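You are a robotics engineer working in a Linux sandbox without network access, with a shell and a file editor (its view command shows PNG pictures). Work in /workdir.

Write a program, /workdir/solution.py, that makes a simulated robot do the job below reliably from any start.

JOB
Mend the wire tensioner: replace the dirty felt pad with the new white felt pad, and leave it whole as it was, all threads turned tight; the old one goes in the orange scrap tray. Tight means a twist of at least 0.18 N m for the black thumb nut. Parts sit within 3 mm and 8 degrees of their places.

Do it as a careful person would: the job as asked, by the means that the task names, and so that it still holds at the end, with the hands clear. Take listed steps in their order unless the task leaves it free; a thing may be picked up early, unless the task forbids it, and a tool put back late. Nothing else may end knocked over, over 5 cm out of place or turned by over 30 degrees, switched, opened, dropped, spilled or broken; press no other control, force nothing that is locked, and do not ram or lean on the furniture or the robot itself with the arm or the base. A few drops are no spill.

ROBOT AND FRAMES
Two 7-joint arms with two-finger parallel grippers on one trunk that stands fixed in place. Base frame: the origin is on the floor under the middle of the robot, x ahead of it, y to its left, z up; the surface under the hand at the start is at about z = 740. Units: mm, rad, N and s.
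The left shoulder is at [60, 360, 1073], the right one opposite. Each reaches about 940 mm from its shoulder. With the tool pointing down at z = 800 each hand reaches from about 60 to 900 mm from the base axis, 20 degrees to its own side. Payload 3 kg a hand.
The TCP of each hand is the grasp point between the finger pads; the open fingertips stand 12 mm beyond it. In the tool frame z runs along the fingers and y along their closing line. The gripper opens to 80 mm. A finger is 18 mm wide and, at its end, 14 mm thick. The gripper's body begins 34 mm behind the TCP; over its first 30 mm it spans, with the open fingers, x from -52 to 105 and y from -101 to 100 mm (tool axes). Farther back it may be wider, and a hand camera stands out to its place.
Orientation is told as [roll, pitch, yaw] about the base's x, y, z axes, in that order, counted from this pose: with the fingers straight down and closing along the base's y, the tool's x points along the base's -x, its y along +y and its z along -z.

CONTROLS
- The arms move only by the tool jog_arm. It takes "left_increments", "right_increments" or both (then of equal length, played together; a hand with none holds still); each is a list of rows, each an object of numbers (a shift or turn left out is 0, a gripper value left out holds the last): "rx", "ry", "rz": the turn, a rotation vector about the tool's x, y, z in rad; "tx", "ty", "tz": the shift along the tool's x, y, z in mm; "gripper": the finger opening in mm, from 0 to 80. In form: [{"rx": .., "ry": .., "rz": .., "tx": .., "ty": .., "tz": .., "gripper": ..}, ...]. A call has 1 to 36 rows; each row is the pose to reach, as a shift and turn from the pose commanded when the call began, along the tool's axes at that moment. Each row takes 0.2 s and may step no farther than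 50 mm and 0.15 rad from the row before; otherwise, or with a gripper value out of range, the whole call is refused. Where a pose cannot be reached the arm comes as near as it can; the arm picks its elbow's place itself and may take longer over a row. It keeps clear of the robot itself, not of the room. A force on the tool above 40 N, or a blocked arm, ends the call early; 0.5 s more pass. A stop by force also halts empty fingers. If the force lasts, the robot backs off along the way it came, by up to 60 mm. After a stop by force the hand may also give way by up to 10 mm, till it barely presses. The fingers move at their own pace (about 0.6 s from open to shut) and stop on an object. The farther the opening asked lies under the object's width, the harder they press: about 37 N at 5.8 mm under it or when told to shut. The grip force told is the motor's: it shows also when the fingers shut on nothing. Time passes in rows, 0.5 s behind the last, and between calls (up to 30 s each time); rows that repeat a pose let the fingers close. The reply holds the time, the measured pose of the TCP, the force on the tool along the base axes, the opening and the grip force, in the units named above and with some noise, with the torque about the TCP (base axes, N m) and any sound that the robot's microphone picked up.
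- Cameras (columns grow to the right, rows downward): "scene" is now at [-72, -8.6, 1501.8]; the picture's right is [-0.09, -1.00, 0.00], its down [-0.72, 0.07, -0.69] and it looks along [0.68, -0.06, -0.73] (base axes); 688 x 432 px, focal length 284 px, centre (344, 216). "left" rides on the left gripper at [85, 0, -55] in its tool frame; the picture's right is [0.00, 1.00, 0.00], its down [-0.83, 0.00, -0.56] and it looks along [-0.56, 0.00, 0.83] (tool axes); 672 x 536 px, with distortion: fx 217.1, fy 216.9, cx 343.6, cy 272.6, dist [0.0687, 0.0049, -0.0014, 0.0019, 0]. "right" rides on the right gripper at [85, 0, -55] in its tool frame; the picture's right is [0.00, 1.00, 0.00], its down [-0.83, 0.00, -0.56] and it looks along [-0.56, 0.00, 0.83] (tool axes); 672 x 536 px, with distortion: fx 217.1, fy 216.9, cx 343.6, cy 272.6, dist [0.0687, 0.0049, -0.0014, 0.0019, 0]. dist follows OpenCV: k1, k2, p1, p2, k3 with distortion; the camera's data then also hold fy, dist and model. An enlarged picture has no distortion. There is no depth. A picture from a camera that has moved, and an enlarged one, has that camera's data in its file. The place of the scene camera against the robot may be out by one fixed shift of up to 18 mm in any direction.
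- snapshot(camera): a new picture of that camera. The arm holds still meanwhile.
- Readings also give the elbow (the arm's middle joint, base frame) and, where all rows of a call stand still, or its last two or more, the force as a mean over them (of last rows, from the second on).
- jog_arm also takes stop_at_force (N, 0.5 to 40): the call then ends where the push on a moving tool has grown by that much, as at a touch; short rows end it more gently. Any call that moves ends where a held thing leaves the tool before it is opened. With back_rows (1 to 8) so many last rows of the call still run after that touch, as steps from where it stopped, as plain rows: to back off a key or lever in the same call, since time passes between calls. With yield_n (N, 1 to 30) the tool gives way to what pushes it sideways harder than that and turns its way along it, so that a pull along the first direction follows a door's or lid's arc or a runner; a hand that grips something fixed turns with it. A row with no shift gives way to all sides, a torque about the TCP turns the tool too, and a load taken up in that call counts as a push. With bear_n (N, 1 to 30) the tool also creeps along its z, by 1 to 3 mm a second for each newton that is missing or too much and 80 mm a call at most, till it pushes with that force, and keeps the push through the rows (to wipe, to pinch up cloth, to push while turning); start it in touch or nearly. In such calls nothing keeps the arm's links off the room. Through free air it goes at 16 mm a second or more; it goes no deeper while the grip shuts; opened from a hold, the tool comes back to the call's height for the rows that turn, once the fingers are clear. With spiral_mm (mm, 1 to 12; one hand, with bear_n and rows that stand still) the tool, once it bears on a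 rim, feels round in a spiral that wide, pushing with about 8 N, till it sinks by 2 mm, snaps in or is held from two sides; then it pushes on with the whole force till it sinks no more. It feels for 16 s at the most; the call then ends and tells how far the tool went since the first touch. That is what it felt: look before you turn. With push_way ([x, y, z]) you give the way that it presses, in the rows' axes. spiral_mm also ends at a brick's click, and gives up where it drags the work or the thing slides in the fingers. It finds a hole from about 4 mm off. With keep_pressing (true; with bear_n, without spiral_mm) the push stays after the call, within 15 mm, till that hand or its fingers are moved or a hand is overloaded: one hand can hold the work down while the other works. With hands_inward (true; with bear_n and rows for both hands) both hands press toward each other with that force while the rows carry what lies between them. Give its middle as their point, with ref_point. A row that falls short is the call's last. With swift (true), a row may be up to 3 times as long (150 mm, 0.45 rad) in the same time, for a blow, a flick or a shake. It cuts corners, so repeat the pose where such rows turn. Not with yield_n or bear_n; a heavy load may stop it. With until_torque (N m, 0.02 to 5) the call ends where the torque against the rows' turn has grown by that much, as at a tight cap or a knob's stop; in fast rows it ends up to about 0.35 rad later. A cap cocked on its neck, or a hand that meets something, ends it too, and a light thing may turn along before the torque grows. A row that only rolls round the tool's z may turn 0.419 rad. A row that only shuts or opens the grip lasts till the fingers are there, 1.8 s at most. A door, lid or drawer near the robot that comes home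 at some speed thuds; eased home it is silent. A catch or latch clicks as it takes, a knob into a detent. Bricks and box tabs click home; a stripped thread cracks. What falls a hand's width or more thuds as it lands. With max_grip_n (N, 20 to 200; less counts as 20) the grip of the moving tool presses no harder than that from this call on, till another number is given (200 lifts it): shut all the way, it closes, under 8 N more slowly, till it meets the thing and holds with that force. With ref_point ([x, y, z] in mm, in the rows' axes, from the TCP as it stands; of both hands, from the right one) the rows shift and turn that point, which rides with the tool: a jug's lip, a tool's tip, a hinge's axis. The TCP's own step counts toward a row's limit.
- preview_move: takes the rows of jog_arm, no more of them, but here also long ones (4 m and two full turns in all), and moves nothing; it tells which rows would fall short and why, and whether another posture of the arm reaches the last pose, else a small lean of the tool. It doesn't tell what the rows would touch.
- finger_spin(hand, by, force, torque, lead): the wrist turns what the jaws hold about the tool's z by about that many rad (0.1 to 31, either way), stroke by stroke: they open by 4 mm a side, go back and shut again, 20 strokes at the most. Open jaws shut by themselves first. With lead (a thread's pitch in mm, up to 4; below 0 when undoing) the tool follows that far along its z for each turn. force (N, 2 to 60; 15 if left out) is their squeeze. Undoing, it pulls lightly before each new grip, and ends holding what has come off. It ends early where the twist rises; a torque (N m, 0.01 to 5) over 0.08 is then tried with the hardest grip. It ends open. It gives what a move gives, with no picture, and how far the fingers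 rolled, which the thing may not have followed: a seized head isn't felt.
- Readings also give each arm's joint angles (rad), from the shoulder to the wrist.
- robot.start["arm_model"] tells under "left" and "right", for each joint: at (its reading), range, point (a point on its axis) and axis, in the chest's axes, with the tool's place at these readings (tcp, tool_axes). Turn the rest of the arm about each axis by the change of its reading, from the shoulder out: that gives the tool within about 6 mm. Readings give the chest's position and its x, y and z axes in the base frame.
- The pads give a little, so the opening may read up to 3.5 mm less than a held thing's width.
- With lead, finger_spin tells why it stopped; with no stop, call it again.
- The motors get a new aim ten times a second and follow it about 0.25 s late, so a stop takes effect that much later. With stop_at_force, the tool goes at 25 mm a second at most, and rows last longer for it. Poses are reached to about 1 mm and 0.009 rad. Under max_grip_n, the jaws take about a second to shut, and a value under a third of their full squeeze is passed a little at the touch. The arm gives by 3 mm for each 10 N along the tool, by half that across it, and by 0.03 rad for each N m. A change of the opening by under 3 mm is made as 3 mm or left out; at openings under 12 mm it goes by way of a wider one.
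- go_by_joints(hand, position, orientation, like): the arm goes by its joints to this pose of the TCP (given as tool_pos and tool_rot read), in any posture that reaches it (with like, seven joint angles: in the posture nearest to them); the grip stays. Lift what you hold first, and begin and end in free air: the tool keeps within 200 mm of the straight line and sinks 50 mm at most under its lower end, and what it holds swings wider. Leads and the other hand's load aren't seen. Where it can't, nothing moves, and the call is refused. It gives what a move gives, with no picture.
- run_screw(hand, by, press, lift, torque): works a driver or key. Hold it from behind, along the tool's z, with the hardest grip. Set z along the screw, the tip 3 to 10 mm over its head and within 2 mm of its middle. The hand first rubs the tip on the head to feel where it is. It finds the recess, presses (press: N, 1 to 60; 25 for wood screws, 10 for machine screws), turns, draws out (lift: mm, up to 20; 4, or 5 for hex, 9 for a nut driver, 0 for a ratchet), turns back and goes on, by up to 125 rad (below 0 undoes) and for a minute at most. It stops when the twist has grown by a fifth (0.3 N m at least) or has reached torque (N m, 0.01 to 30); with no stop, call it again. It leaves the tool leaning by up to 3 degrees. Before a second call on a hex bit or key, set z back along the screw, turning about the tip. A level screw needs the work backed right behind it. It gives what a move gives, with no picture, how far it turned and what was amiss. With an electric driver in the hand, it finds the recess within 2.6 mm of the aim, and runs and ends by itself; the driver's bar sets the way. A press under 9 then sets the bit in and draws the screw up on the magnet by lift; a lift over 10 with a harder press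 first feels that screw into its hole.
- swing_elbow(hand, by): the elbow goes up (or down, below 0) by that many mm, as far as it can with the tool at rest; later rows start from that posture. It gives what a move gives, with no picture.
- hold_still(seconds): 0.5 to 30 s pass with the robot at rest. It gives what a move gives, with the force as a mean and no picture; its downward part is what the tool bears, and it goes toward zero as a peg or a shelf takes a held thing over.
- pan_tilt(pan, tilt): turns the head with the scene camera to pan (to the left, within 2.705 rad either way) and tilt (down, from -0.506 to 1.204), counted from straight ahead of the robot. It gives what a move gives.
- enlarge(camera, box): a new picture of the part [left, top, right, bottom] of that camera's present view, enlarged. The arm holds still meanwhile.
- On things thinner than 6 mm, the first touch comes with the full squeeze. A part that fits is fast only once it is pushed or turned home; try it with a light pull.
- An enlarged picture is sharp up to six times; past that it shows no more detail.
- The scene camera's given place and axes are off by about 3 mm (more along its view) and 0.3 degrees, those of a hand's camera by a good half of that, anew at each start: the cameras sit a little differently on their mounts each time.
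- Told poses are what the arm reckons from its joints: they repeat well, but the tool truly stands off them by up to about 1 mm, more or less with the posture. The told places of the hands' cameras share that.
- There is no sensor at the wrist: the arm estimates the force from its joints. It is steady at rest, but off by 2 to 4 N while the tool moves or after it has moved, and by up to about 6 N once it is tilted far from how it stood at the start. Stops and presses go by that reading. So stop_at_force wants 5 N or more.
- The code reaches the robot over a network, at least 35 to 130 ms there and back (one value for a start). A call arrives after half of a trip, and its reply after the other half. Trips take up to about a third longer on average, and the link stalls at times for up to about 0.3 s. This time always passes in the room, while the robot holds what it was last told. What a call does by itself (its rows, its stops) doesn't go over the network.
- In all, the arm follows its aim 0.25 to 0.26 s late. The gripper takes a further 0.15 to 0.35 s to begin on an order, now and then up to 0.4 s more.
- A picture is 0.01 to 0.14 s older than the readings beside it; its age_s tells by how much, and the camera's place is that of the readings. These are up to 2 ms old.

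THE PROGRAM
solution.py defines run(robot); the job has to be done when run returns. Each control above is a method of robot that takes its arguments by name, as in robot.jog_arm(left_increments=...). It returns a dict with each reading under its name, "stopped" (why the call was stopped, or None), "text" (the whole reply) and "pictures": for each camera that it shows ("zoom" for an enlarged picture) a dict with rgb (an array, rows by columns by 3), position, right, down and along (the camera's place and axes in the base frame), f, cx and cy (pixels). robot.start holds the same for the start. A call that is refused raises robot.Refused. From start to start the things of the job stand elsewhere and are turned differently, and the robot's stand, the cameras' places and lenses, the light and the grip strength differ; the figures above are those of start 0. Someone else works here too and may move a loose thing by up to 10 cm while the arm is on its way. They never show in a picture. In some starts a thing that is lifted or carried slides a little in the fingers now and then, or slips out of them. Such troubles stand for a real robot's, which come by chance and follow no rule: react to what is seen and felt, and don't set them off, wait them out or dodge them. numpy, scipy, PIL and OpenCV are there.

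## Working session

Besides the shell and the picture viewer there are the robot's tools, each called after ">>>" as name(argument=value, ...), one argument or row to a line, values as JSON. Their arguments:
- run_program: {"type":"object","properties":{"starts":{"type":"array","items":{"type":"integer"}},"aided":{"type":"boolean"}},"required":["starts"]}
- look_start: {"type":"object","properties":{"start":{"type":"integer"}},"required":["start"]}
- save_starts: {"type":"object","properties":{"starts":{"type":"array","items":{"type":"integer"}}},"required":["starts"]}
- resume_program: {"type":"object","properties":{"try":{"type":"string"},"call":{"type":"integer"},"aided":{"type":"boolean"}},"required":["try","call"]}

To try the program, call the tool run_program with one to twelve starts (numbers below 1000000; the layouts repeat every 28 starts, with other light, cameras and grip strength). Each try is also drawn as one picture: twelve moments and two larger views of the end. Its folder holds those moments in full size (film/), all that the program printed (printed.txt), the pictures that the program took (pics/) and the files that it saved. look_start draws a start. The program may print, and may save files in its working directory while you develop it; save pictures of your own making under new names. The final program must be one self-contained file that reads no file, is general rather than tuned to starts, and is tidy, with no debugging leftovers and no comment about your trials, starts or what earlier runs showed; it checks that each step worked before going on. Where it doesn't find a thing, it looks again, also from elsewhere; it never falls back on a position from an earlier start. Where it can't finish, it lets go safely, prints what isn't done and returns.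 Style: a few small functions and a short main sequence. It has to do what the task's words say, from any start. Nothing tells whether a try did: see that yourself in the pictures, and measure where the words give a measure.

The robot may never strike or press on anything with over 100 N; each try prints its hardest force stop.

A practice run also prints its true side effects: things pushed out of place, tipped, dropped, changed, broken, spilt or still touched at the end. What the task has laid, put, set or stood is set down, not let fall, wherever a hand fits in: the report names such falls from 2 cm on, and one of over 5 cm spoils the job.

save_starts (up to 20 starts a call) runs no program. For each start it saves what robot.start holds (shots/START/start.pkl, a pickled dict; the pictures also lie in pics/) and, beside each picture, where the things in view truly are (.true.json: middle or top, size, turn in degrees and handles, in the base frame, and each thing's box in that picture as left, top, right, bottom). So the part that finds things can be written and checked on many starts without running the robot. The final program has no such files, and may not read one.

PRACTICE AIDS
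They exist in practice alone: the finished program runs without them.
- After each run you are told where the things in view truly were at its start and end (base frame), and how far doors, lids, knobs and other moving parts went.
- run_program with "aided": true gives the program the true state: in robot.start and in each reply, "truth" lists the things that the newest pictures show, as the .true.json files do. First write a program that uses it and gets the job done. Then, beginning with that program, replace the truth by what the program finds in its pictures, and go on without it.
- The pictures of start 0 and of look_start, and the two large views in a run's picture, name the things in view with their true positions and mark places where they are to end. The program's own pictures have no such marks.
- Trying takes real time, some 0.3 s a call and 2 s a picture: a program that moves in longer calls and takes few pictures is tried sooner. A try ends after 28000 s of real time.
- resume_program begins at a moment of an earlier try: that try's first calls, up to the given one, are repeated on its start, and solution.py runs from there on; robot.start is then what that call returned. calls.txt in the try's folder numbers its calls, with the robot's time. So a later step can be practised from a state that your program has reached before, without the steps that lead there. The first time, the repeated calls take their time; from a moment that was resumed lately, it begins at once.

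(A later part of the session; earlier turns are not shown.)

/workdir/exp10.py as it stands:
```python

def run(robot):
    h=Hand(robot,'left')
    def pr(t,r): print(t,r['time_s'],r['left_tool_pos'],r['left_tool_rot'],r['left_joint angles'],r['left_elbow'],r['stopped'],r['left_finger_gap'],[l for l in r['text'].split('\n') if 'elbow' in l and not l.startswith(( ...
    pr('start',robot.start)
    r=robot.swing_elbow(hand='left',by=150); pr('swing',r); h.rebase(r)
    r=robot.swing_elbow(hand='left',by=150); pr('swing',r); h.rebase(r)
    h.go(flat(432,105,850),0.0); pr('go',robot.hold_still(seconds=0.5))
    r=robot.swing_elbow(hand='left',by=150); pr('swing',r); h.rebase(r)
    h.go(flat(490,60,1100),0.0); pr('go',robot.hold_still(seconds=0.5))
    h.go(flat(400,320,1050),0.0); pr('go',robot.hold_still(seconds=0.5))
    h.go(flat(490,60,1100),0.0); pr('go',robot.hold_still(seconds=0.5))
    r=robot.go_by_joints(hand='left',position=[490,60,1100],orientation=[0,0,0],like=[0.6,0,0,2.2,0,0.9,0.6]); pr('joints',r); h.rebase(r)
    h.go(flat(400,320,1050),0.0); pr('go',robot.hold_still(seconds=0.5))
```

```bash
cd /workdir && wc -l core.py dev.py exp10.py show.py && sed -n 1,330p core.py
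```

```text
  904 core.py
   68 dev.py
   14 exp10.py
   38 show.py
 1024 total
"""Mend the wire tensioner: strip its post, scrap the dirty felt pad, fit the new one and rebuild the stack.

Lengths are in mm and angles in rad; places are in the robot's base frame.
"""
from collections import namedtuple

import cv2
import numpy as np
from scipy.spatial.transform import Rotation

# ---------------------------------------------------------------- the things of the job

# A round part: `hub` is the height of a narrow collar under its rim, `seat` its level over the bench when fitted.
Part = namedtuple("Part", "name radius height hub chamfer seat colour soft")
WEAR_DISC = Part("pink wear disc", 17, 8.0, 0, 0.6, 26.0, "pink", False)
OLD_PAD = Part("dirty felt pad", 19, 8.7, 0, 0.6, 34.0, "dirty", True)
NEW_PAD = Part("white felt pad", 19, 8.7, 0, 0.6, 34.0, "white", True)
BRASS_DISC = Part("brass pressure disc", 17, 9.0, 0, 0.6, 42.7, "brass", False)
BUSH = Part("red spring bush", 10, 14.0, 0, 0.6, 51.7, "red", False)
NUT = Part("black thumb nut", 13, 14.0, 4, 0.8, 65.7, "black", False)
POST = Part("post", 3, 49.0, 0, 1.3, 26.0, None, False)
POST_TIP = POST.seat + POST.height
PITCH = 1.0
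TIGHT = 0.18

BENCH = 740.0
PLATE_SIZE, PLATE_HEIGHT = (200, 90), 12
TRAY_SIZE, TRAY_HEIGHT, TRAY_FLOOR = (130, 110), 22, 4
BOARD_SIZE, BOARD_HEIGHT = (140, 140), 6
# Along and across the plate from the post: its middle, and (x, y, radius, height) of what stands on it.
PLATE_MIDDLE = np.array([40.0, 0.0])
AXLE_CAPS = [(68, 16, 8, 55), (112, -18, 8, 55)]
FITTINGS = AXLE_CAPS + [(68, 16, 21, 40), (112, -18, 15, 40), (-52, 10, 9, 50)]

# Ranges of log(red / green), log(blue / green) and log(green), each against the bench's colour.
COLOURS = {
    "bench": ((-0.08, 0.08), (-0.10, 0.10), (-0.40, 0.30)),
    "yellow": ((0.04, 0.32), (-4.0, -0.40), (-0.9, 0.7)),
    "orange": ((0.48, 1.00), (-2.0, -0.35), (-1.4, 0.3)),
    "teal": ((-0.90, -0.30), (0.10, 0.36), (-1.0, 0.1)),
    "blue": ((-1.50, -0.10), (0.38, 2.0), (-2.0, 0.1)),
    "white": ((-0.09, 0.05), (-0.05, 0.16), (0.08, 1.0)),
    "dirty": ((-0.10, 0.12), (-0.15, 0.20), (-1.5, -0.40)),
    "black": ((-0.20, 0.12), (-0.12, 0.35), (-2.5, -0.55)),
    "brass": ((0.08, 0.60), (-2.5, -0.25), (-1.0, 0.9)),
    "red": ((0.40, 2.00), (-0.33, 0.35), (-2.2, -0.1)),
}

# ---------------------------------------------------------------- the hands

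UP = np.array([0.0, 0.0, 1.0])
FINGERTIP = 12.0
PAD_GIVE = 0.9
CAMERA_MOUNT = np.array([85.0, 0.0, -55.0])
# Edges of a finger's black pad in the tool frame, with y counted from its gripping face.
PAD_EDGES = [((9, 2.5, 9.72), (9, 7, 9.72)), ((9, 9.1, 8), (9, 9.1, -4.5)),
             ((7.5, 7.73, -5.6), (-8, 7.73, -5.6)), ((-9, 1, -4.93), (-9, 6.5, -4.93))]
GRIP_HEIGHT = FINGERTIP + 2.0
CARRY_HEIGHT = BENCH + 110
TRIES = 6

Pose = namedtuple("Pose", "foot axis")


class Trouble(Exception):
    """A step did not work out."""


# ---------------------------------------------------------------- pictures

def flat(x, y, z=0.0):
    return np.array([x, y, z], float)


def turned(yaw):
    return Rotation.from_rotvec(yaw * UP).as_matrix()


def sample(image, pixels):
    """Bilinear lookup at a two-dimensional array of pixel positions."""
    return cv2.remap(image, pixels.astype(np.float32), None, cv2.INTER_LINEAR, borderMode=cv2.BORDER_REPLICATE)


class View:
    """A hand camera's picture, with the camera's place and the solids of the hand that block its sight."""

    def __init__(self, picture, origin, solids, bench_colour=None):
        self.rgb = np.asarray(picture["rgb"], np.float32)
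        self.origin, self.solids = origin, solids
        self.axes = np.array([picture["right"], picture["down"], picture["along"]], float)
        self.focal = np.array([picture["f"], picture.get("fy", picture["f"])])
        self.centre = np.array([picture["cx"], picture["cy"]]) - 0.5
        self.dist = picture.get("dist")
        self.soft = cv2.GaussianBlur(np.sqrt(self.rgb), (0, 0), 1.0)
        self.bench_colour = bench_colour
        if bench_colour is None:
            self.bench_colour = np.median(self.rgb[:len(self.rgb) // 2].reshape(-1, 3), 0)

    def project(self, points):
        seen = (np.asarray(points, float) - self.origin) @ self.axes.T
        xy = np.clip(seen[..., :2] / np.maximum(seen[..., 2:], 1e-3), -5, 5)
        if self.dist is not None:
            k1, k2, p1, p2, k3 = self.dist
            x, y = np.moveaxis(xy, -1, 0)
            r2 = x * x + y * y
            gain = 1 + r2 * (k1 + r2 * (k2 + r2 * k3))
            xy = np.stack([x * gain + 2 * p1 * x * y + p2 * (r2 + 2 * x * x),
                           y * gain + p1 * (r2 + 2 * y * y) + 2 * p2 * x * y], -1)
        return xy * self.focal + self.centre

    def scale(self, points):
        """Pixels per mm at these points."""
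        return self.focal[0] / np.median((points - self.origin) @ self.axes[2])

    def shows(self, pixels, margin=4):
        return np.all((pixels >= margin) & (pixels < np.array(self.rgb.shape[1::-1]) - margin), -1)

    def normals(self, points, tangents):
        """Unit vectors across the pictured edges."""
        along = self.project(points + 0.1 * tangents) - self.project(points)
        return along[:, ::-1] * [1, -1] / np.maximum(np.linalg.norm(along, axis=1, keepdims=True), 1e-9)

    def has_colour(self, points, colour, shade=0.0):
        """Which of a two-dimensional array of points are pictured in that colour, or darker by up to the shade."""
        pixels = self.project(points)
        red, green, blue = np.moveaxis(np.log((sample(self.rgb, pixels) + 4) / (self.bench_colour + 4)), -1, 0)
        inside = self.shows(pixels, 1)
        for value, (low, high), slack in zip((red - green, blue - green, green), COLOURS[colour], (0, 0, shade)):
            inside &= (value > low - slack) & (value < high)
        return inside


# ---------------------------------------------------------------- finding things by colour, seen from above

CELL = 2.0
MAP = np.moveaxis(np.mgrid[240:960:CELL, -560:560:CELL, 0:1], 0, -1)[:, :, 0]
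HAND_ROW = 325


def colour_map(view, colour, height):
    """Where on a level over the bench a wide picture shows that colour, clear of the hand itself."""
    points = MAP + UP * (BENCH + height)
    return view.has_colour(points, colour) & (view.project(points)[..., 1] < HAND_ROW)


def find_rectangle(view, colour, size, height):
    """The middle and the direction of the long side of a coloured rectangle, or None."""
    mask = cv2.morphologyEx(colour_map(view, colour, height).astype(np.uint8), cv2.MORPH_OPEN, np.ones((3, 3)))
    best, least = None, 16.0
    for contour in cv2.findContours(mask, cv2.RETR_EXTERNAL, cv2.CHAIN_APPROX_NONE)[0]:
        points = MAP[contour[:, 0, 1], contour[:, 0, 0], :2].astype(np.float32)
        middle, sides, degrees = cv2.minAreaRect(points)
        misfit = np.abs(np.sort(sides)[::-1] - size).max()
        if misfit < least and cv2.contourArea(points) > 0.55 * np.prod(size):
            best, least = (flat(*middle, BENCH), np.radians(degrees + 90 * (sides[0] < sides[1]))), misfit
    return best


def find_post(view):
    """The foot of the post at bench level and the plate's direction from there to the pulleys, or None."""
    plate = find_rectangle(view, "yellow", PLATE_SIZE, PLATE_HEIGHT - 2)
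    if plate is None:
        return None
    around = grid(np.eye(3), (6, 6, 0), 2.0)
    options = []
    for heading in (plate[1], plate[1] + np.pi):
        post = plate[0] - turned(heading) @ flat(*PLATE_MIDDLE)
        caps = post + np.array([(x, y, top - 4) for x, y, _, top in AXLE_CAPS]) @ turned(heading).T
        options.append((view.has_colour(caps[:, None] + around, "blue").mean(), heading, post))
    share, heading, post = max(options, key=lambda option: option[0])
    return (post, heading) if share > 0.15 else None


def disc_kernel(radius):
    ticks = np.arange(-np.ceil(radius / CELL), np.ceil(radius / CELL) + 1) * CELL
    return (np.hypot(*np.meshgrid(ticks, ticks)) <= radius).astype(np.float32)


def blobs_like(view, part, most=4):
    """Places at bench level where a wide picture shows a patch of the part's colour and size, the best first."""
    mask = colour_map(view, part.colour, 4 + part.height / 2).astype(np.float32)
    kernels = [disc_kernel(r) for r in (0.85 * part.radius, part.radius + 6, part.radius + 12)]
    core, near, far = (cv2.filter2D(mask, -1, kernel) for kernel in kernels)
    score = core / kernels[0].sum() - (far - near) / (kernels[2].sum() - kernels[1].sum())
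    score = cv2.GaussianBlur(score, (0, 0), 1.5)
    places = []
    while len(places) < most and score.max() > 0.3:
        place = MAP[np.unravel_index(score.argmax(), score.shape)]
        places.append(place + UP * (BENCH + 4))
        score[np.linalg.norm(MAP - place, axis=-1) < 2 * part.radius] = 0
    return places


def free_room(view):
    """For each cell of the map, how far the bench is seen to be bare around it."""
    bare = cv2.medianBlur(colour_map(view, "bench", 0).astype(np.uint8), 5)
    return cv2.distanceTransform(bare, cv2.DIST_L2, 5) * CELL


# ---------------------------------------------------------------- measuring things by their edges

def grid(axes, reaches, step=0.7):
    """Offsets that fill a box with the given axes (rows) and half sizes."""
    ticks = [step * np.arange(-round(reach / step), round(reach / step) + 1) for reach in reaches]
    return np.stack(np.meshgrid(*ticks), -1).reshape(-1, 3) @ axes


def cylinder(part, pose, extra_height=0.0):
    """A test for points inside a part."""
    def inside(points):
        rise = (points - pose.foot) @ pose.axis
        spread = ((points - pose.foot) ** 2).sum(-1) - rise ** 2
        return (rise > part.hub + 0.3) & (rise < part.height + extra_height + 0.4) & (spread < (part.radius + 0.4) ** 2)
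    return inside


def unblocked(points, eye, solids):
    """Which points can be seen from the eye past the solids."""
    way = (eye - points) / np.linalg.norm(eye - points, axis=1, keepdims=True)
    probes = points[:, None] + way[:, None] * np.arange(0.5, 90, 1.0)[:, None]
    free = np.ones(len(points), bool)
    for inside in solids:
        free &= ~inside(probes).any(1)
    return free


def outline(part, pose, view, solids=(), squash=np.eye(3)):
    """The visible points of a part's silhouette, and the silhouette's direction at each."""
    axis, base, height = pose.axis, pose.axis * part.hub, part.height - part.hub
    eye = np.linalg.solve(squash, view.origin - pose.foot) - base
    front = eye - axis * (eye @ axis)
    distance = np.linalg.norm(front)
    front, above = front / distance, eye @ axis - height / 2
    side = np.cross(axis, front)
    angle = np.linspace(0, 2 * np.pi, int(4 * part.radius) + 8, endpoint=False) + 0.01
    outward = np.outer(np.cos(angle), front) + np.outer(np.sin(angle), side)
    facing = distance * np.cos(angle) - part.radius
    on_face = np.abs(facing) > abs(above)
    rise = part.chamfer * ~on_face
    points = [outward * (part.radius - part.chamfer * on_face)[:, None]
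              + np.outer(np.where(facing * above < 0, height - rise, rise), axis)]
    tangents = [np.cross(axis, outward)]
    if distance > part.radius:
        levels = np.arange(part.chamfer + 0.5, height - part.chamfer, 1.5)
        along = part.radius / distance
        for sign in (-1, 1):
            points.append(part.radius * (along * front + sign * np.sqrt(1 - along ** 2) * side) + np.outer(levels, axis))
            tangents.append(np.tile(axis, (len(levels), 1)))
    points, tangents = pose.foot + (base + np.vstack(points)) @ squash, np.vstack(tangents) @ squash
    seen = view.shows(view.project(points)) & unblocked(points, view.origin, [*solids, *view.solids])
    return points[seen], tangents[seen]


def edge_offsets(view, points, tangents, reach):
    """How far the nearest strong edge lies from each model point, across the edge and in mm, and its contrast."""
    scale, normals = view.scale(points), view.normals(points, tangents)
    steps = np.arange(-np.ceil(reach * scale) - 2, np.ceil(reach * scale) + 3)
    lines = view.project(points)[:, None] + normals[:, None] * steps[:, None]
    profile = sum(sample(view.soft, lines + k * normals[:, None, ::-1] * [1, -1]) for k in (-3, -1.5, 0, 1.5, 3)) / 5
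    slope = np.linalg.norm(profile[:, 2:] - profile[:, :-2], axis=-1)
    before, at, after, steps = slope[:, :-2], slope[:, 1:-1], slope[:, 2:], steps[2:-2]
    merit = ((at >= before) & (at > after)) * np.sqrt(at) * np.exp(-0.7 * (steps / (reach * scale)) ** 2)
    best = np.arange(len(points)), merit.argmax(1)
    finer = 0.5 * (before - after)[best] / np.minimum((before - 2 * at + after)[best], -1e-6)
    return (steps[best[1]] + np.clip(finer, -1, 1)) / scale, at[best] * (merit[best] > 0)


def best_offset(view, points, tangents, offsets):
    """The offset that lays the model's edges on the most contrast, and that contrast."""
    if len(points) < 8:
        return np.zeros(3), 0.0
    across = view.normals(points, tangents) * max(0.6 * view.scale(points), 1.5)
    pixels = view.project(points + offsets[:, None])
    contrast = np.linalg.norm(sample(view.soft, pixels + across) - sample(view.soft, pixels - across), axis=-1)
    score = np.sqrt(np.minimum(contrast, 3)).mean(1)
    return offsets[score.argmax()], score.max()


def fit_edges(views, edges, guess, spread, tilt=1e-4, offsets=None):
    """Move a pose till edges(pose, view) lie on the edges in the views.

    `spread` (mm) and `tilt` (rad) say how sure the guess is; `offsets` are tried first, in the last view.
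    Returns the pose and the share of the outline that was found."""
    pose, share = guess, 0.0
    if offsets is not None:
        pose = Pose(guess.foot + best_offset(views[-1], *edges(guess, views[-1]), offsets)[0], guess.axis)
    sureness = np.r_[np.broadcast_to(spread, 3), [tilt] * 3] ** -2.0
    for reach in (2.0, 1.5, 1.0, 0.7, 0.5, 0.5):
        slopes, misses, contrasts = [], [], []
        for view in views:
            points, tangents = edges(pose, view)
            if len(points) < 8:
                return pose, 0.0
            motions = np.array([np.broadcast_to(way, points.shape) for way in np.eye(3)]
                               + [np.cross(way, points - pose.foot) for way in np.eye(3)])
            moved = (view.project(points + 0.001 * motions) - view.project(points)) / 0.001
            slopes.append((moved * view.normals(points, tangents)).sum(-1).T / view.scale(points))
            miss, contrast = edge_offsets(view, points, tangents, reach)
            misses.append(miss)
            contrasts.append(contrast)
        slopes, misses, contrasts = np.vstack(slopes), np.concatenate(misses), np.concatenate(contrasts)
        to_guess, step = np.r_[guess.foot - pose.foot, np.cross(pose.axis, guess.axis)], np.zeros(6)
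        for _ in range(8):
            weight = 4 * np.clip(contrasts / 0.8, 0, 1) ** 2 / (1 + ((misses - slopes @ step) / (0.25 * reach)) ** 2) ** 2
            step = np.linalg.solve(slopes.T @ (slopes * weight[:, None]) + np.diag(sureness),
                                   slopes.T @ (weight * misses) + sureness * to_guess)
        pose = Pose(pose.foot + step[:3], Rotation.from_rotvec(step[3:]).apply(pose.axis))
        share = np.mean((np.abs(misses - slopes @ step) < 0.3) & (contrasts > 0.25))
    return pose, share


def colour_share(view, part, pose):
    """How much of the part's upper face is pictured in its colour."""
    across = np.linalg.svd(pose.axis[None])[2][1:]
    angle = np.linspace(0, 2 * np.pi, 24, endpoint=False)
    ring = np.c_[np.cos(angle), np.sin(angle)] @ across
    face = pose.foot + pose.axis * part.height + ring * part.radius * np.array([0.6, 0.7, 0.8])[:, None, None]
    return view.has_colour(face, part.colour, shade=0.5).mean()


def measure_part(views, part, guess, spread, tilt=1e-4, offsets=None, **shape):
    """The part's pose near the guess, or None if the views don't show it there."""
    pose, share = fit_edges(views, lambda at, view: outline(part, at, view, **shape), guess, spread, tilt, offsets)
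    return pose if share > 0.55 and colour_share(views[-1], part, pose) > 0.3 else None


def seat_of(part, post):
    return Pose(post + UP * part.seat, UP)
```

```bash
cd /workdir && sed -n 330,640p core.py
```

```text
def measure_post(view, stack, guess, spread, cover=None):
    """The foot of the post that carries the stack, perhaps under one more part, or None."""
    def edges_of(parts):
        def edges(pose, _):
            solids = {part: cylinder(part, seat_of(part, pose.foot)) for part in [POST, *stack]}
            if cover:
                solids[cover] = cylinder(cover, seat_of(cover, pose.foot), 9.0 * (cover is NUT))
            lines = [outline(part, seat_of(part, pose.foot), view, [solids[other] for other in solids if other is not part])
                     for part in parts]
            return tuple(np.vstack(column) for column in zip(*lines))
        return edges

    pose, share = fit_edges([view], edges_of([POST, *stack]), Pose(guess, UP), (8, 8, spread),
                            offsets=grid(np.eye(3), (10, 10, 0)))
    if share < 0.5:
        return None
    # The discs have play on the post, so its own outline has the last word.
    return fit_edges([view], edges_of([POST]), pose, (0.5, 0.5, 0.01))[0].foot


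# ---------------------------------------------------------------- moving a hand

def pointing_down(yaw):
    """The tool's axes (columns) with the fingers straight down."""
    return turned(yaw) @ np.diag([-1.0, 1.0, -1.0])


def finger_reach(opening, depth):
    """How far out a finger reaches along its closing line, at a depth along the tool's z."""
    return opening / 2 + 14 + np.clip(-depth - 3, 0, 40)


def clearance(points, tcp, yaw, opening):
    """How near the fingers and the gripper's body come, sideways, to any of the points that they could touch."""
    x, y, depth = ((points - tcp) @ pointing_down(yaw)).T
    fingers = np.maximum(np.abs(x) - 10, np.abs(y) - finger_reach(opening, depth))[depth < FINGERTIP + 0.5]
    body = np.maximum(np.maximum(-52 - x, x - 105), np.abs(y) - 101)[depth < -30]
    return min(fingers.min(initial=np.inf), body.min(initial=np.inf))


class Hand:
    """One arm with its gripper and camera."""

    def __init__(self, robot, side):
        self.robot, self.side = robot, side
        self.outward = 1 if side == "left" else -1
        self.arm = robot.start["arm_model"][side]
        self.mount, self.bench_colour = CAMERA_MOUNT, None
        self.held = self.grasp = None
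        self.note(robot.start)
        self.aim, self.aim_axes = self.pos, self.axes
        self.wide, self.wide_axes = self.view(robot.start["pictures"][side]), self.axes

    def note(self, reply):
        self.pos = np.array(reply[self.side + "_tool_pos"], float)
        self.axes = Rotation.from_euler("xyz", reply[self.side + "_tool_rot"]).as_matrix() @ pointing_down(0)
        self.gap = reply[self.side + "_finger_gap"]
        self.roll = reply[self.side + "_joint angles"][6]
        return reply

    @property
    def yaw(self):
        """The hand's turn about the vertical, counted the way that its wrist is wound."""
        reach = self.pos - self.arm["point"][0]
        rough = np.arctan2(reach[1], reach[0]) + self.roll * np.sign(self.arm["axis"][6][2])
        exact = np.arctan2(-self.axes[0, 1], self.axes[1, 1])
        return rough + (exact - rough + np.pi) % (2 * np.pi) - np.pi

    def rebase(self, reply):
        """Take the measured pose for the commanded one."""
        self.note(reply)
        self.aim, self.aim_axes = self.pos, self.axes
        return reply["stopped"]

    def jog(self, rows, **options):
        return self.robot.jog_arm(**{self.side + "_increments": rows}, **options)

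    def move(self, target, axes=None, step=35.0, **options):
        """Go straight to a pose; returns why the move was stopped, or None."""
        axes = self.aim_axes if axes is None else axes
        shift = self.aim_axes.T @ (target - self.aim)
        turn = Rotation.from_matrix(self.aim_axes.T @ axes).as_rotvec()
        count = int(np.ceil(max(np.linalg.norm(shift) / step, np.linalg.norm(turn) / 0.13, 1)))
        if count > 35:
            halfway = self.aim_axes @ Rotation.from_rotvec(turn / 2).as_matrix()
            return (self.move((self.aim + target) / 2, halfway, step, **options)
                    or self.move(target, axes, step, **options))
        rows = [dict(zip(("tx", "ty", "tz", "rx", "ry", "rz"), (np.r_[shift, turn] * k / count).tolist()))
                for k in [*range(1, count + 1), count]]
        reply = self.note(self.jog(rows, **options))
        if reply["stopped"] or np.linalg.norm(self.pos - target) > 2:
            self.rebase(reply)
        else:
            self.aim = (target + self.pos) / 2
            self.aim_axes = Rotation.from_matrix([axes, self.axes]).mean().as_matrix()
        self.check_hold()
        return reply["stopped"]

    def go(self, target, yaw=None, step=35.0):
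        """A move through free air that has to arrive, with the fingers pointing down."""
        yaw = self.yaw if yaw is None else yaw
        if abs(yaw - self.yaw) > 2.5:
            self.go(self.aim, (yaw + self.yaw) / 2)
        for _ in range(2):
            stopped = self.move(target, pointing_down(yaw), step)
            if np.linalg.norm(self.pos - target) < 2:
                return
        raise Trouble(f"the {self.side} hand did not reach {np.round(target)}: {stopped}")

    def align(self, target, tolerance):
        """Go to a place and trim the hand till it stands closely over it."""
        yaw = self.yaw
        for _ in range(4):
            self.go(target, yaw)
            if np.linalg.norm((self.pos - target)[:2]) < tolerance:
                break

    def rise(self, height=CARRY_HEIGHT):
        if self.pos[2] < height - 2:
            self.go(flat(*self.aim[:2], height), step=15.0)

    def travel(self, target, yaw):
        """Go over the things on the bench to a place; below the carrying height, go down to it by feel."""
        self.rise()
        self.go(flat(*target[:2], max(target[2], CARRY_HEIGHT)), yaw)
        if target[2] < CARRY_HEIGHT and not self.lower(target[2], 5.0):
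            raise Trouble(f"something is in the way of the {self.side} hand")

    def lower(self, height, step, force=7.0):
        """Go straight down till something is felt; returns whether the hand got to that height."""
        target = flat(*self.aim[:2], height)
        for _ in range(3):
            before = self.pos[2]
            if not self.move(target, pointing_down(self.yaw), step, stop_at_force=force):
                return True
            if before - self.pos[2] < 1.0:
                break
            step = min(step, 1.0)
        return False

    def open(self, gap):
        self.held = self.grasp = None
        if abs(self.gap - gap) > 3:
            self.note(self.jog([{"gripper": float(gap)}]))

    def grip(self, part):
        reply = self.note(self.jog([{"gripper": 0.0}], max_grip_n=20 if part.soft else 35))
        if reply["stopped"]:
            self.rebase(reply)
        self.held = part
        self.check_hold()

    def carry(self, pose):
        """Remember the held part's pose, in the tool frame."""
        self.grasp = Pose((pose.foot - self.pos) @ self.axes, pose.axis @ self.axes)

    def carried(self):
        return Pose(self.pos + self.axes @ self.grasp.foot, self.axes @ self.grasp.axis)

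    def check_hold(self):
        part = self.held
        if part and not -(12 if part.soft else 4) < self.gap - 2 * part.radius < 2:
            self.held = self.grasp = None
            raise Trouble(f"the {part.name} is not in the {self.side} hand")

    def spin(self, angle, **options):
        """Turn the nut along its thread; returns why the turning stopped, or an empty text."""
        return self.rebase(self.robot.finger_spin(hand=self.side, by=angle, lead=float(np.sign(angle) * PITCH),
                                                  **options)) or ""

    def view(self, picture):
        pos, axes, gap = self.pos, self.axes, self.gap

        def fingers(points):
            x, y, depth = np.moveaxis((points - pos) @ axes, -1, 0)
            return ((np.abs(x) < 10) & (depth < FINGERTIP) & (np.abs(y) < finger_reach(gap, depth))
                    & (np.abs(y) > gap / 2 - 0.5 + np.maximum(-depth - 10, 0) / 2))
        return View(picture, pos + axes @ self.mount, [fingers], self.bench_colour)

    def look(self):
        """A wide picture."""
        return self.view(self.robot.snapshot(camera=self.side)["pictures"][self.side])

    def zoom(self, point, half_size):
        """An enlarged picture of what lies within half_size of a point."""
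        spot = self.wide.origin + self.wide_axes @ ((point - self.pos) @ self.axes - self.mount)
        half = max(half_size * self.wide.scale(spot[None]), 40) * np.array([1.25, 1.0])
        size = np.array(self.wide.rgb.shape[1::-1])
        middle = np.clip(self.wide.project(spot), half, size - half)
        reply = self.robot.enlarge(camera=self.side, box=np.r_[middle - half, middle + half].astype(int).tolist())
        return self.view(reply["pictures"]["zoom"])

    def calibrate(self):
        """Find where the camera sits on the hand, from how it sees the finger pads."""
        self.open(60)
        view = self.zoom(self.pos, 42)
        ends = np.array([(np.array(edge) + [0, self.gap / 2, 0]) * [1, sign, 1]
                         for sign in (-1, 1) for edge in PAD_EDGES]) @ self.axes.T
        points = np.linspace(ends[:, 0], ends[:, 1], 12).reshape(-1, 3)
        tangents = np.tile(ends[:, 1] - ends[:, 0], (12, 1))
        offsets = grid(view.axes * [[1], [1], [2]], (8, 8, 4))
        pose, share = fit_edges([view], lambda at, _: (at.foot + points, tangents), Pose(self.pos, UP), 10,
                                offsets=offsets)
        if share < 0.7:
            raise Trouble(f"the {self.side} camera does not show the fingers clearly")
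        self.mount = self.mount - (pose.foot - self.pos) @ self.axes

    def measure_grasp(self):
        """Measure how the held part sits in the fingers; a soft one is squeezed to the width of their gap."""
        part, before, closing = self.held, self.carried(), self.axes[:, 1]
        view = self.zoom(before.foot + before.axis * part.height / 2, part.radius + 10)
        squeeze = part.soft * (1 - (self.gap + PAD_GIVE) / (2 * part.radius))
        squash = np.eye(3) + squeeze * (np.outer(before.axis, before.axis) / 4 - np.outer(closing, closing))
        offsets = grid(self.axes.T, (9, 0, 9))
        pose = measure_part([view], part, before, 0.4, 0.03, squash=squash)
        if pose is None or np.linalg.norm(pose.foot - before.foot) > 0.8:
            pose = measure_part([view], part, before, 5.0, 0.3, offsets, squash=squash)
        if pose is None:
            raise Trouble(f"the {part.name} sits badly in the fingers")
        self.carry(pose)

    def rest(self):
        self.rise()
        self.travel(flat(480, 420 * self.outward, BENCH + 260), 0.0)


# ---------------------------------------------------------------- what is where on the bench

def patch(middle, heading, size, height):
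    """Points that cover the top of a flat rectangular thing."""
    x, y = np.meshgrid(*(np.linspace(-side / 2, side / 2, int(side / 8) + 2) for side in size))
    return middle + np.c_[x.ravel(), y.ravel(), np.full(x.size, height)] @ turned(heading).T


def rim(top, radius):
    """Points round the top of a round thing."""
    angle = np.linspace(0, 2 * np.pi, 16, endpoint=False)
    return top + radius * np.c_[np.cos(angle), np.sin(angle), 0 * angle]


class Bench:
    """What is known of the things on the bench, and the looks that keep it true."""

    def __init__(self):
        self.post = self.heading = self.tray = self.board = None
        self.stack = [WEAR_DISC, OLD_PAD, BRASS_DISC, BUSH, NUT]
        self.places = {}
        self.post_level = {}

    def survey(self, hand):
        """Yield wide pictures of the bench from one viewpoint after another."""
        for x, y, z in ((490, 60, 360), (600, 60, 260), (420, 60, 260), (520, 260, 300), (520, -120, 300)):
            hand.travel(flat(x, y * hand.outward, BENCH + z), 0.0)
            view = hand.look()
            if hand.bench_colour is None:
                hand.bench_colour = view.bench_colour
            self.tray = find_rectangle(view, "orange", TRAY_SIZE, TRAY_HEIGHT - 4) or self.tray
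            self.board = find_rectangle(view, "teal", BOARD_SIZE, BOARD_HEIGHT) or self.board
            yield view

    def at_post(self, pose):
        return np.linalg.norm((pose.foot - self.post)[:2]) < 20

    def obstacles(self, spare=None):
        """Points on top of all that stands on the bench, but for the spared part or post."""
        axes = turned(self.heading)
        points = [patch(self.post + axes @ flat(*PLATE_MIDDLE), self.heading, PLATE_SIZE, PLATE_HEIGHT)]
        points += [rim(self.post + axes @ flat(x, y, height), radius) for x, y, radius, height in FITTINGS]
        if spare is not POST:
            points += [rim(self.post + UP * (part.seat + part.height), part.radius) for part in [POST, *self.stack]]
        points += [rim(pose.foot + UP * part.height, part.radius)
                   for part, pose in self.places.items() if part is not spare and not self.at_post(pose)]
        if self.board:
            points.append(patch(*self.board, BOARD_SIZE, BOARD_HEIGHT))
        if self.tray:
            top = patch(*self.tray, TRAY_SIZE, TRAY_HEIGHT)
            points.append(top[(np.abs((top - self.tray[0]) @ turned(self.tray[1]))[:, :2] > np.array(TRAY_SIZE) / 2 - 1).any(1)])
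        return np.vstack(points)

    def yaw_at(self, hand, foot, part, spare):
        """The least turn of the hand with which it can reach a part at that place without touching anything else."""
        points = self.obstacles(spare)
        yaws = -hand.outward * np.radians(np.arange(-45, 136, 7.5))
        room = np.array([clearance(points, foot + UP * GRIP_HEIGHT, yaw, opening_for(part)) for yaw in yaws])
        return yaws[np.argmax(np.minimum(room, 10) - 0.5 * np.abs(yaws))]

    def post_yaw(self, hand):
        return self.yaw_at(hand, self.post + UP * OLD_PAD.seat, OLD_PAD, POST)

    def view_post(self, hand, cover):
        """Hover over the post and measure its place; returns the close view, or None if it isn't there."""
        hand.travel(flat(*self.post[:2], CARRY_HEIGHT), self.post_yaw(hand))
        view = hand.zoom(self.post + UP * 62, 42)
        if hand.held:
            hand.measure_grasp()
            view.solids.append(cylinder(hand.held, hand.carried()))
        level = self.post_level.get(hand)
        post = measure_post(view, [part for part in self.stack if part is not cover],
                            flat(*self.post[:2], level or BENCH), 0.15 if level else 3.0, cover)
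        if post is None:
            return None
        self.post = post
        self.post_level.setdefault(hand, post[2])
        return view

    def locate_post(self, hand, cover=None):
        """Measure the post where it was last seen, else look for it all over the bench."""
        view = self.view_post(hand, cover) if self.post is not None else None
        viewpoints = self.survey(hand)
        while view is None:
```

```bash
cd /workdir && sed -n 640,920p core.py; echo ------; cat dev.py; echo -----; cat exp10.py
```

```text
        while view is None:
            wide = next(viewpoints, None)
            if wide is None:
                raise Trouble("the tensioner's post is not found")
            found = find_post(wide)
            if found:
                self.post, self.heading = found
                view = self.view_post(hand, cover)
        return view

    def find_on_post(self, hand, part):
        """The part's pose if it is the uppermost on the post, else None."""
        view = self.locate_post(hand, part)
        seat = seat_of(part, self.post)
        if part is NUT:
            pose = measure_part([view], part, seat, (1, 1, 8), offsets=np.outer(np.arange(-1, 11, 0.5), UP))
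        else:
            pose = measure_part([view], part, seat, (1, 1, 0.3), solids=[cylinder(POST, seat_of(POST, self.post))])
        if pose and (np.linalg.norm((pose.foot - seat.foot)[:2]) > 2 or abs(pose.foot[2] - seat.foot[2]) > 11):
            pose = None
        self.stack = [other for other in self.stack if other is not part] + [part] * bool(pose)
        if pose:
            self.places.pop(part, None)
        return pose

    def find_at(self, hand, part, guess):
        """Hover over a place on the bench; the part's pose if it lies there, else None."""
        hand.travel(guess.foot + UP * (GRIP_HEIGHT + 45), self.yaw_at(hand, guess.foot, part, part))
        view = hand.zoom(guess.foot + UP * part.height / 2, part.radius + 16)
        pose = measure_part([view], part, guess, (8, 8, 2), offsets=grid(np.eye(3), (10, 10, 0)))
        if pose:
            self.places[part] = pose
        else:
            self.places.pop(part, None)
        return pose

    def sightings(self, hand, part, near):
        """Yield poses at which the part seems to lie: looking down on a place first, then over the whole bench."""
        def views():
            if near is not None:
                hand.travel(flat(*near[:2], BENCH + 200), 0.0)
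                yield hand.look()
            yield from self.survey(hand)

        for wide in views():
            for place in blobs_like(wide, part):
                view = hand.zoom(place + UP * part.height / 2, part.radius + 25)
                pose = measure_part([view], part, Pose(place, UP), (8, 8, 4), offsets=grid(np.eye(3), (12, 12, 0)))
                if pose:
                    yield pose
                    break

    def find(self, hand, part):
        """Where the part is now; the hand is left hovering over it."""
        last = self.places.get(part)
        pose = None
        if part in self.stack or (last and self.at_post(last)):
            pose = self.find_on_post(hand, part)
        elif last and last.foot[2] < BENCH + 25:
            pose = self.find_at(hand, part, last)
        sightings = self.sightings(hand, part, last and last.foot)
        while pose is None:
            guess = next(sightings, None)
            if guess is None:
                raise Trouble(f"the {part.name} is not found")
            pose = self.find_at(hand, part, guess)
        return pose

    def free_spot(self, hand, part):
        """A bare place on the bench near the post, with room for the hand all round."""
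        for view in self.survey(hand):
            spots = MAP[(free_room(view) > 55) & (MAP[..., 0] > 360) & (MAP[..., 0] < 680)][::7] + UP * BENCH
            points = self.obstacles(part)
            cost = np.linalg.norm(spots - self.post, axis=1) + 0.3 * np.linalg.norm(spots - flat(520, 200, BENCH), axis=1)
            for spot in spots[np.argsort(cost)]:
                if clearance(points, spot + UP * GRIP_HEIGHT, 0.0, 80) > 20:
                    return spot
        raise Trouble("there is no free place on the bench")

    def locate_tray(self, hand):
        """Hover over the tray and return its middle and direction."""
        viewpoints = self.survey(hand)
        while self.tray or next(viewpoints, None):
            if self.tray:
                hand.travel(self.tray[0] + flat(20, 0, 160), 0.0)
                self.tray = find_rectangle(hand.look(), "orange", TRAY_SIZE, TRAY_HEIGHT - 4)
                if self.tray:
                    return self.tray
        raise Trouble("the scrap tray is not found")


# ---------------------------------------------------------------- the steps of the job

def opening_for(part):
    return 2 * part.radius + 16


def take_hold(bench, hand, part, pose, height=GRIP_HEIGHT):
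    """Lower the open fingers round the part that the hand hovers over, look once more and grip it."""
    hand.open(opening_for(part))
    hand.align(flat(*pose.foot[:2], hand.aim[2]), 1.0)
    if not hand.lower(pose.foot[2] + height, 5.0):
        raise Trouble(f"the fingers met something beside the {part.name}")
    solids = [cylinder(POST, seat_of(POST, bench.post))] * (part in bench.stack)
    view = hand.zoom(pose.foot + UP * part.height / 2, part.radius + 8)
    pose = measure_part([view], part, pose, (2, 2, 0.3), solids=solids)
    if pose is None:
        raise Trouble(f"the {part.name} is not between the fingers")
    if np.linalg.norm((pose.foot - hand.pos)[:2]) > 0.8:
        hand.align(pose.foot + UP * height, 0.8)
    hand.grip(part)
    hand.carry(pose)


def unscrew(hand):
    """Turn the held nut till it comes off the post."""
    hand.held = None
    for _ in range(5):
        if "come off" in hand.spin(-20.0, force=30):
            hand.held = NUT
            hand.carry(Pose(hand.pos - UP * (GRIP_HEIGHT + 1), UP))
            return
    raise Trouble("the thumb nut does not come off")


def fetch(bench, hand, part, pose):
    """Pick up the part that the hand hovers over, from the bench or off the post."""
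    on_post = part in bench.stack
    screwed = on_post and part is NUT
    take_hold(bench, hand, part, pose, GRIP_HEIGHT - 2 * screwed)
    if screwed:
        unscrew(hand)
    if on_post:
        bench.stack.remove(part)
        bench.places[part] = pose
        hand.go(flat(*hand.aim[:2], bench.post[2] + POST_TIP + GRIP_HEIGHT + 8), step=4.0)
    hand.rise()


def set_down(bench, hand, spot, yaw):
    """Stand the held part on a spot, by feel, and let go."""
    part = hand.held
    hand.travel(spot + UP * (GRIP_HEIGHT + 12), yaw)
    hand.lower(spot[2] + FINGERTIP - 4, 0.8, 5.0)
    if hand.pos[2] > spot[2] + GRIP_HEIGHT + 9:
        raise Trouble(f"something lies where the {part.name} is to go")
    bench.places[part] = Pose(flat(*hand.carried().foot[:2], spot[2]), UP)
    hand.open(2 * part.radius + 10)
    hand.rise(hand.pos[2] + 25)


def take_off(bench, hand, part):
    """Take the uppermost part off the post and stand it on the bench."""
    spot = bench.free_spot(hand, part)
    fetch(bench, hand, part, bench.find(hand, part))
    set_down(bench, hand, spot, 0.0)
    if not bench.find_at(hand, part, bench.places[part]):
        raise Trouble(f"the {part.name} does not stand where it was put")


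def scrap(bench, hand, part):
    """Take the uppermost part off the post and lay it in the scrap tray."""
    fetch(bench, hand, part, bench.find(hand, part))
    middle, _ = bench.locate_tray(hand)
    spot = middle + UP * TRAY_FLOOR
    set_down(bench, hand, spot, bench.yaw_at(hand, spot, part, part))
    if not bench.find_at(hand, part, bench.places[part]):
        raise Trouble(f"the {part.name} does not lie in the tray")


def slide_on(bench, hand, depth):
    """Lower the held part over the post till its foot is that high over the bench."""
    part = hand.held
    bench.locate_post(hand)
    if hand.carried().axis[2] < np.cos(np.radians(5)):
        raise Trouble(f"the {part.name} has tilted in the fingers")
    offset = hand.pos - hand.carried().foot
    hand.align(bench.post + UP * (POST_TIP + 3) + offset, 0.4)
    home = bench.post[2] + depth + offset[2]
    if hand.lower(max(home, bench.post[2] + POST_TIP - 5 + offset[2]) - 1, 1.0, 5.0):
        hand.lower(home - 4, 2.0)
    if hand.pos[2] > home + 1.2:
        hand.rebase(hand.jog([{}] * 3, bear_n=8, spiral_mm=3))
        hand.check_hold()
    if hand.pos[2] > home + 4:
        raise Trouble(f"the {part.name} does not go over the post")
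    bench.places[part] = hand.carried()


def put_on(bench, hand, part):
    """Fetch a part and lay it on its seat on the post."""
    pose = bench.find(hand, part)
    if part not in bench.stack:
        fetch(bench, hand, part, pose)
        slide_on(bench, hand, part.seat)
        hand.open(opening_for(part))
        pose = bench.find_on_post(hand, part)
    if pose is None or pose.foot[2] > bench.post[2] + part.seat + 1.5:
        raise Trouble(f"the {part.name} is not on its seat")


def screw_on(bench, hand, part):
    """Fetch the nut, run it down the post and turn it tight."""
    pose = bench.find(hand, part)
    if part in bench.stack:
        take_hold(bench, hand, part, pose, GRIP_HEIGHT - 2)
    else:
        fetch(bench, hand, part, pose)
        slide_on(bench, hand, POST_TIP - 2.3)
    hand.held = None
    for _ in range(4):
        if "twist" in hand.spin(20.0, force=25, torque=0.12):
            break
    hand.open(opening_for(part))
    pose = bench.find_on_post(hand, part)
    if pose is None or pose.foot[2] > bench.post[2] + part.seat + 2.5:
        raise Trouble("the thumb nut is not down on the bush")
    take_hold(bench, hand, part, pose, GRIP_HEIGHT - 4)
    hand.held = None
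    if not any("twist" in hand.spin(1.5, force=60, torque=TIGHT * factor) for factor in (1.45, 1.25, 1.1)):
        raise Trouble("the thumb nut is not tight")


def recover(bench, hand):
    """After a failed step: note where a lost part may be, and stand a held one on the bench."""
    if hand.held:
        hand.rise()
        set_down(bench, hand, bench.free_spot(hand, hand.held), 0.0)
    hand.open(max(hand.gap, 44))
    hand.rise()


def attempt(step, bench, hand, part):
    """Carry a step out, starting it afresh when it goes wrong."""
    for tries in range(TRIES):
        try:
            if tries:
                recover(bench, hand)
            return step(bench, hand, part)
        except (Trouble, hand.robot.Refused) as trouble:
            print(f"{step.__name__}, {part.name}: {trouble}")
    raise Trouble(f"{step.__name__} failed for the {part.name}")


def get_ready(bench, hand, part):
    """Calibrate the hand's camera and find the tensioner with it."""
    for _ in bench.survey(hand):
        hand.calibrate()
        break
    bench.locate_post(hand)


def run(robot):
    bench, left, right = Bench(), Hand(robot, "left"), Hand(robot, "right")
    steps = [(get_ready, left, POST), (take_off, left, NUT), (take_off, left, BUSH), (take_off, left, BRASS_DISC),
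             (get_ready, right, POST), (scrap, right, OLD_PAD),
             (put_on, left, NEW_PAD), (put_on, left, BRASS_DISC), (put_on, left, BUSH), (screw_on, left, NUT)]
    busy = right
    for step, hand, part in steps:
        if hand is not busy:
            busy.rest()
        busy = hand
        attempt(step, bench, hand, part)
    busy.rest()
    print("Done.")
------


# ---------------------------------------------------------------- development logging
import pickle as _pk, sys as _sys, re as _re, traceback as _tb
_LOG = []
_N = [0]
_LAST = {}
_TXT = []
def _log(*a): _TXT.append(' '.join(map(str, a)))
import builtins as _b
def print(*a, **k):
    _log('>>', *a); _b.print(f'[#{_N[0]}]', *a, **k)
class _Spy:
    def __init__(s, r):
        _LAST.update(r.start); s._r = r; s.start = r.start; s.Refused = r.Refused
    def __getattr__(s, name):
        f = getattr(s._r, name)
        def call(**k):
            _N[0] += 1
            out = f(**k)
            if 'time_s' in out: _LAST.update(out)
            rep = dict(_LAST, stopped=None); rep.update(out)
            rep['pictures'] = out.get('pictures')
            side = k.get('hand') or k.get('camera') or ('left' if 'left_increments' in k else 'right')
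            extra = [l for l in rep['text'].split('\n') if not _re.match(r'(right_|left_|chest|head|time_s|left joints|right joints|stopped|[\d.]+ times)', l)]
            opts = {a: b for a, b in k.items() if not a.endswith('increments') and a not in ('hand', 'camera', 'box')}
            fr = _sys._getframe(1); names = []
            while fr and fr.f_code.co_name not in ('run', '_core_run', 'attempt'):
                if fr.f_code.co_name not in ('jog', 'move', '<genexpr>'): names.append(fr.f_code.co_name)
                fr = fr.f_back
            if name in ('snapshot', 'enlarge'): extra = ''
            _log(f"  #{_N[0]} {rep['time_s']} {name[:4]} {'<'.join(names[:4])} {side[0]} {rep[side+'_tool_pos']} y{rep[side+'_tool_rot'][2]} gap {rep[side+'_finger_gap']} g{rep[side+'_grip_force']} E{[int(v) for v in rep[side+'_elbow']]} {opts or ''} {('STOP ' + _re.sub(r'stopped in row|the commanded.*', '', rep['stopped'])[:70]) if rep['stopped'] else ''} {extra or ''}")
            if rep.get('pictures'):
                _LOG.append(dict(n=_N[0], side=side, who=names, pic=next(iter(rep['pictures'].values())), pos=rep[side+'_tool_pos'], rot=rep[side+'_tool_rot'], gap=rep[side+'_finger_gap'], truth=rep.get('truth')))
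            return out
        return call
def _truth(name):
    for t in (_LOG[-1]['truth'] or []) if _LOG else []:
        if t['name'] == name and 'centre' in t: return f"TRUE {t['centre']} tilt {t['tilt']} z{t['foot_top_z']}"
    return ''
_fit, _mp, _mpost, _view = fit_edges, measure_part, measure_post, Hand.view
_SH = [0, 0]
def fit_edges(*a, **k):
    pose, share = _fit(*a, **k); _SH[1] = _SH[0]; _SH[0] = (pose, share); return pose, share
def measure_part(views, part, guess, *a, **k):
    r = _mp(views, part, guess, *a, **k); pose, share = _SH[0]
    _log(f"     part {part.name} {'ok' if r else 'NO'} {np.round(pose.foot,2)} d{np.round(pose.foot-guess.foot,2)} tilt {np.degrees(np.arccos(np.clip(pose.axis[2],-1,1))):.1f} share {share:.2f} col {colour_share(views[-1],part,pose):.2f}", _truth(part.name))
    if _LOG: _LOG[-1].setdefault('fits', []).append((part.name, pose.foot, pose.axis, share, bool(r), k.get('squash', np.eye(3))))
    return r
def measure_post(view, stack, guess, *a, **k):
    r = _mpost(view, stack, guess, *a, **k); pose, share = _SH[0]
    _log(f"     post n{len(stack)} {'ok' if r is not None else 'NO'} {np.round(pose.foot,2)} d{np.round(pose.foot-guess,2)} share {share:.2f} " + (f"stack {np.round(_SH[1][0].foot-pose.foot,2)} {_SH[1][1]:.2f}" if r is not None else ''), _truth('pink wear disc'))
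    if _LOG: _LOG[-1].setdefault('fits', []).append(('post', pose.foot, [p.name for p in stack], share, r is not None))
    return r
def _view2(self, picture):
    if _LOG: _LOG[-1].update(mount=self.mount, bench=self.bench_colour, held=self.held and self.held.name)
    return _view(self, picture)
Hand.view = _view2
_core_run = run
def run(robot):
    try:
        _core_run(_Spy(robot))
    except Exception:
        _tb.print_exc(file=_sys.stdout)
    open('log.txt', 'w').write('\n'.join(_TXT) + '\n')
    for d in _LOG:
        d['pic'] = dict(d['pic'], rgb=cv2.imencode('.jpg', np.ascontiguousarray(d['pic']['rgb']), [cv2.IMWRITE_JPEG_QUALITY, 97, cv2.IMWRITE_JPEG_SAMPLING_FACTOR, cv2.IMWRITE_JPEG_SAMPLING_FACTOR_444])[1])
    _pk.dump(_LOG, open('log.pkl', 'wb'))
-----

def run(robot):
    h=Hand(robot,'left')
    def pr(t,r): print(t,r['time_s'],r['left_tool_pos'],r['left_tool_rot'],r['left_joint angles'],r['left_elbow'],r['stopped'],r['left_finger_gap'],[l for l in r['text'].split('\n') if 'elbow' in l and not l.startswith(('left_','right_'))])
    pr('start',robot.start)
    r=robot.swing_elbow(hand='left',by=150); pr('swing',r); h.rebase(r)
    r=robot.swing_elbow(hand='left',by=150); pr('swing',r); h.rebase(r)
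    h.go(flat(432,105,850),0.0); pr('go',robot.hold_still(seconds=0.5))
    r=robot.swing_elbow(hand='left',by=150); pr('swing',r); h.rebase(r)
    h.go(flat(490,60,1100),0.0); pr('go',robot.hold_still(seconds=0.5))
    h.go(flat(400,320,1050),0.0); pr('go',robot.hold_still(seconds=0.5))
    h.go(flat(490,60,1100),0.0); pr('go',robot.hold_still(seconds=0.5))
    r=robot.go_by_joints(hand='left',position=[490,60,1100],orientation=[0,0,0],like=[0.6,0,0,2.2,0,0.9,0.6]); pr('joints',r); h.rebase(r)
    h.go(flat(400,320,1050),0.0); pr('go',robot.hold_still(seconds=0.5))
```

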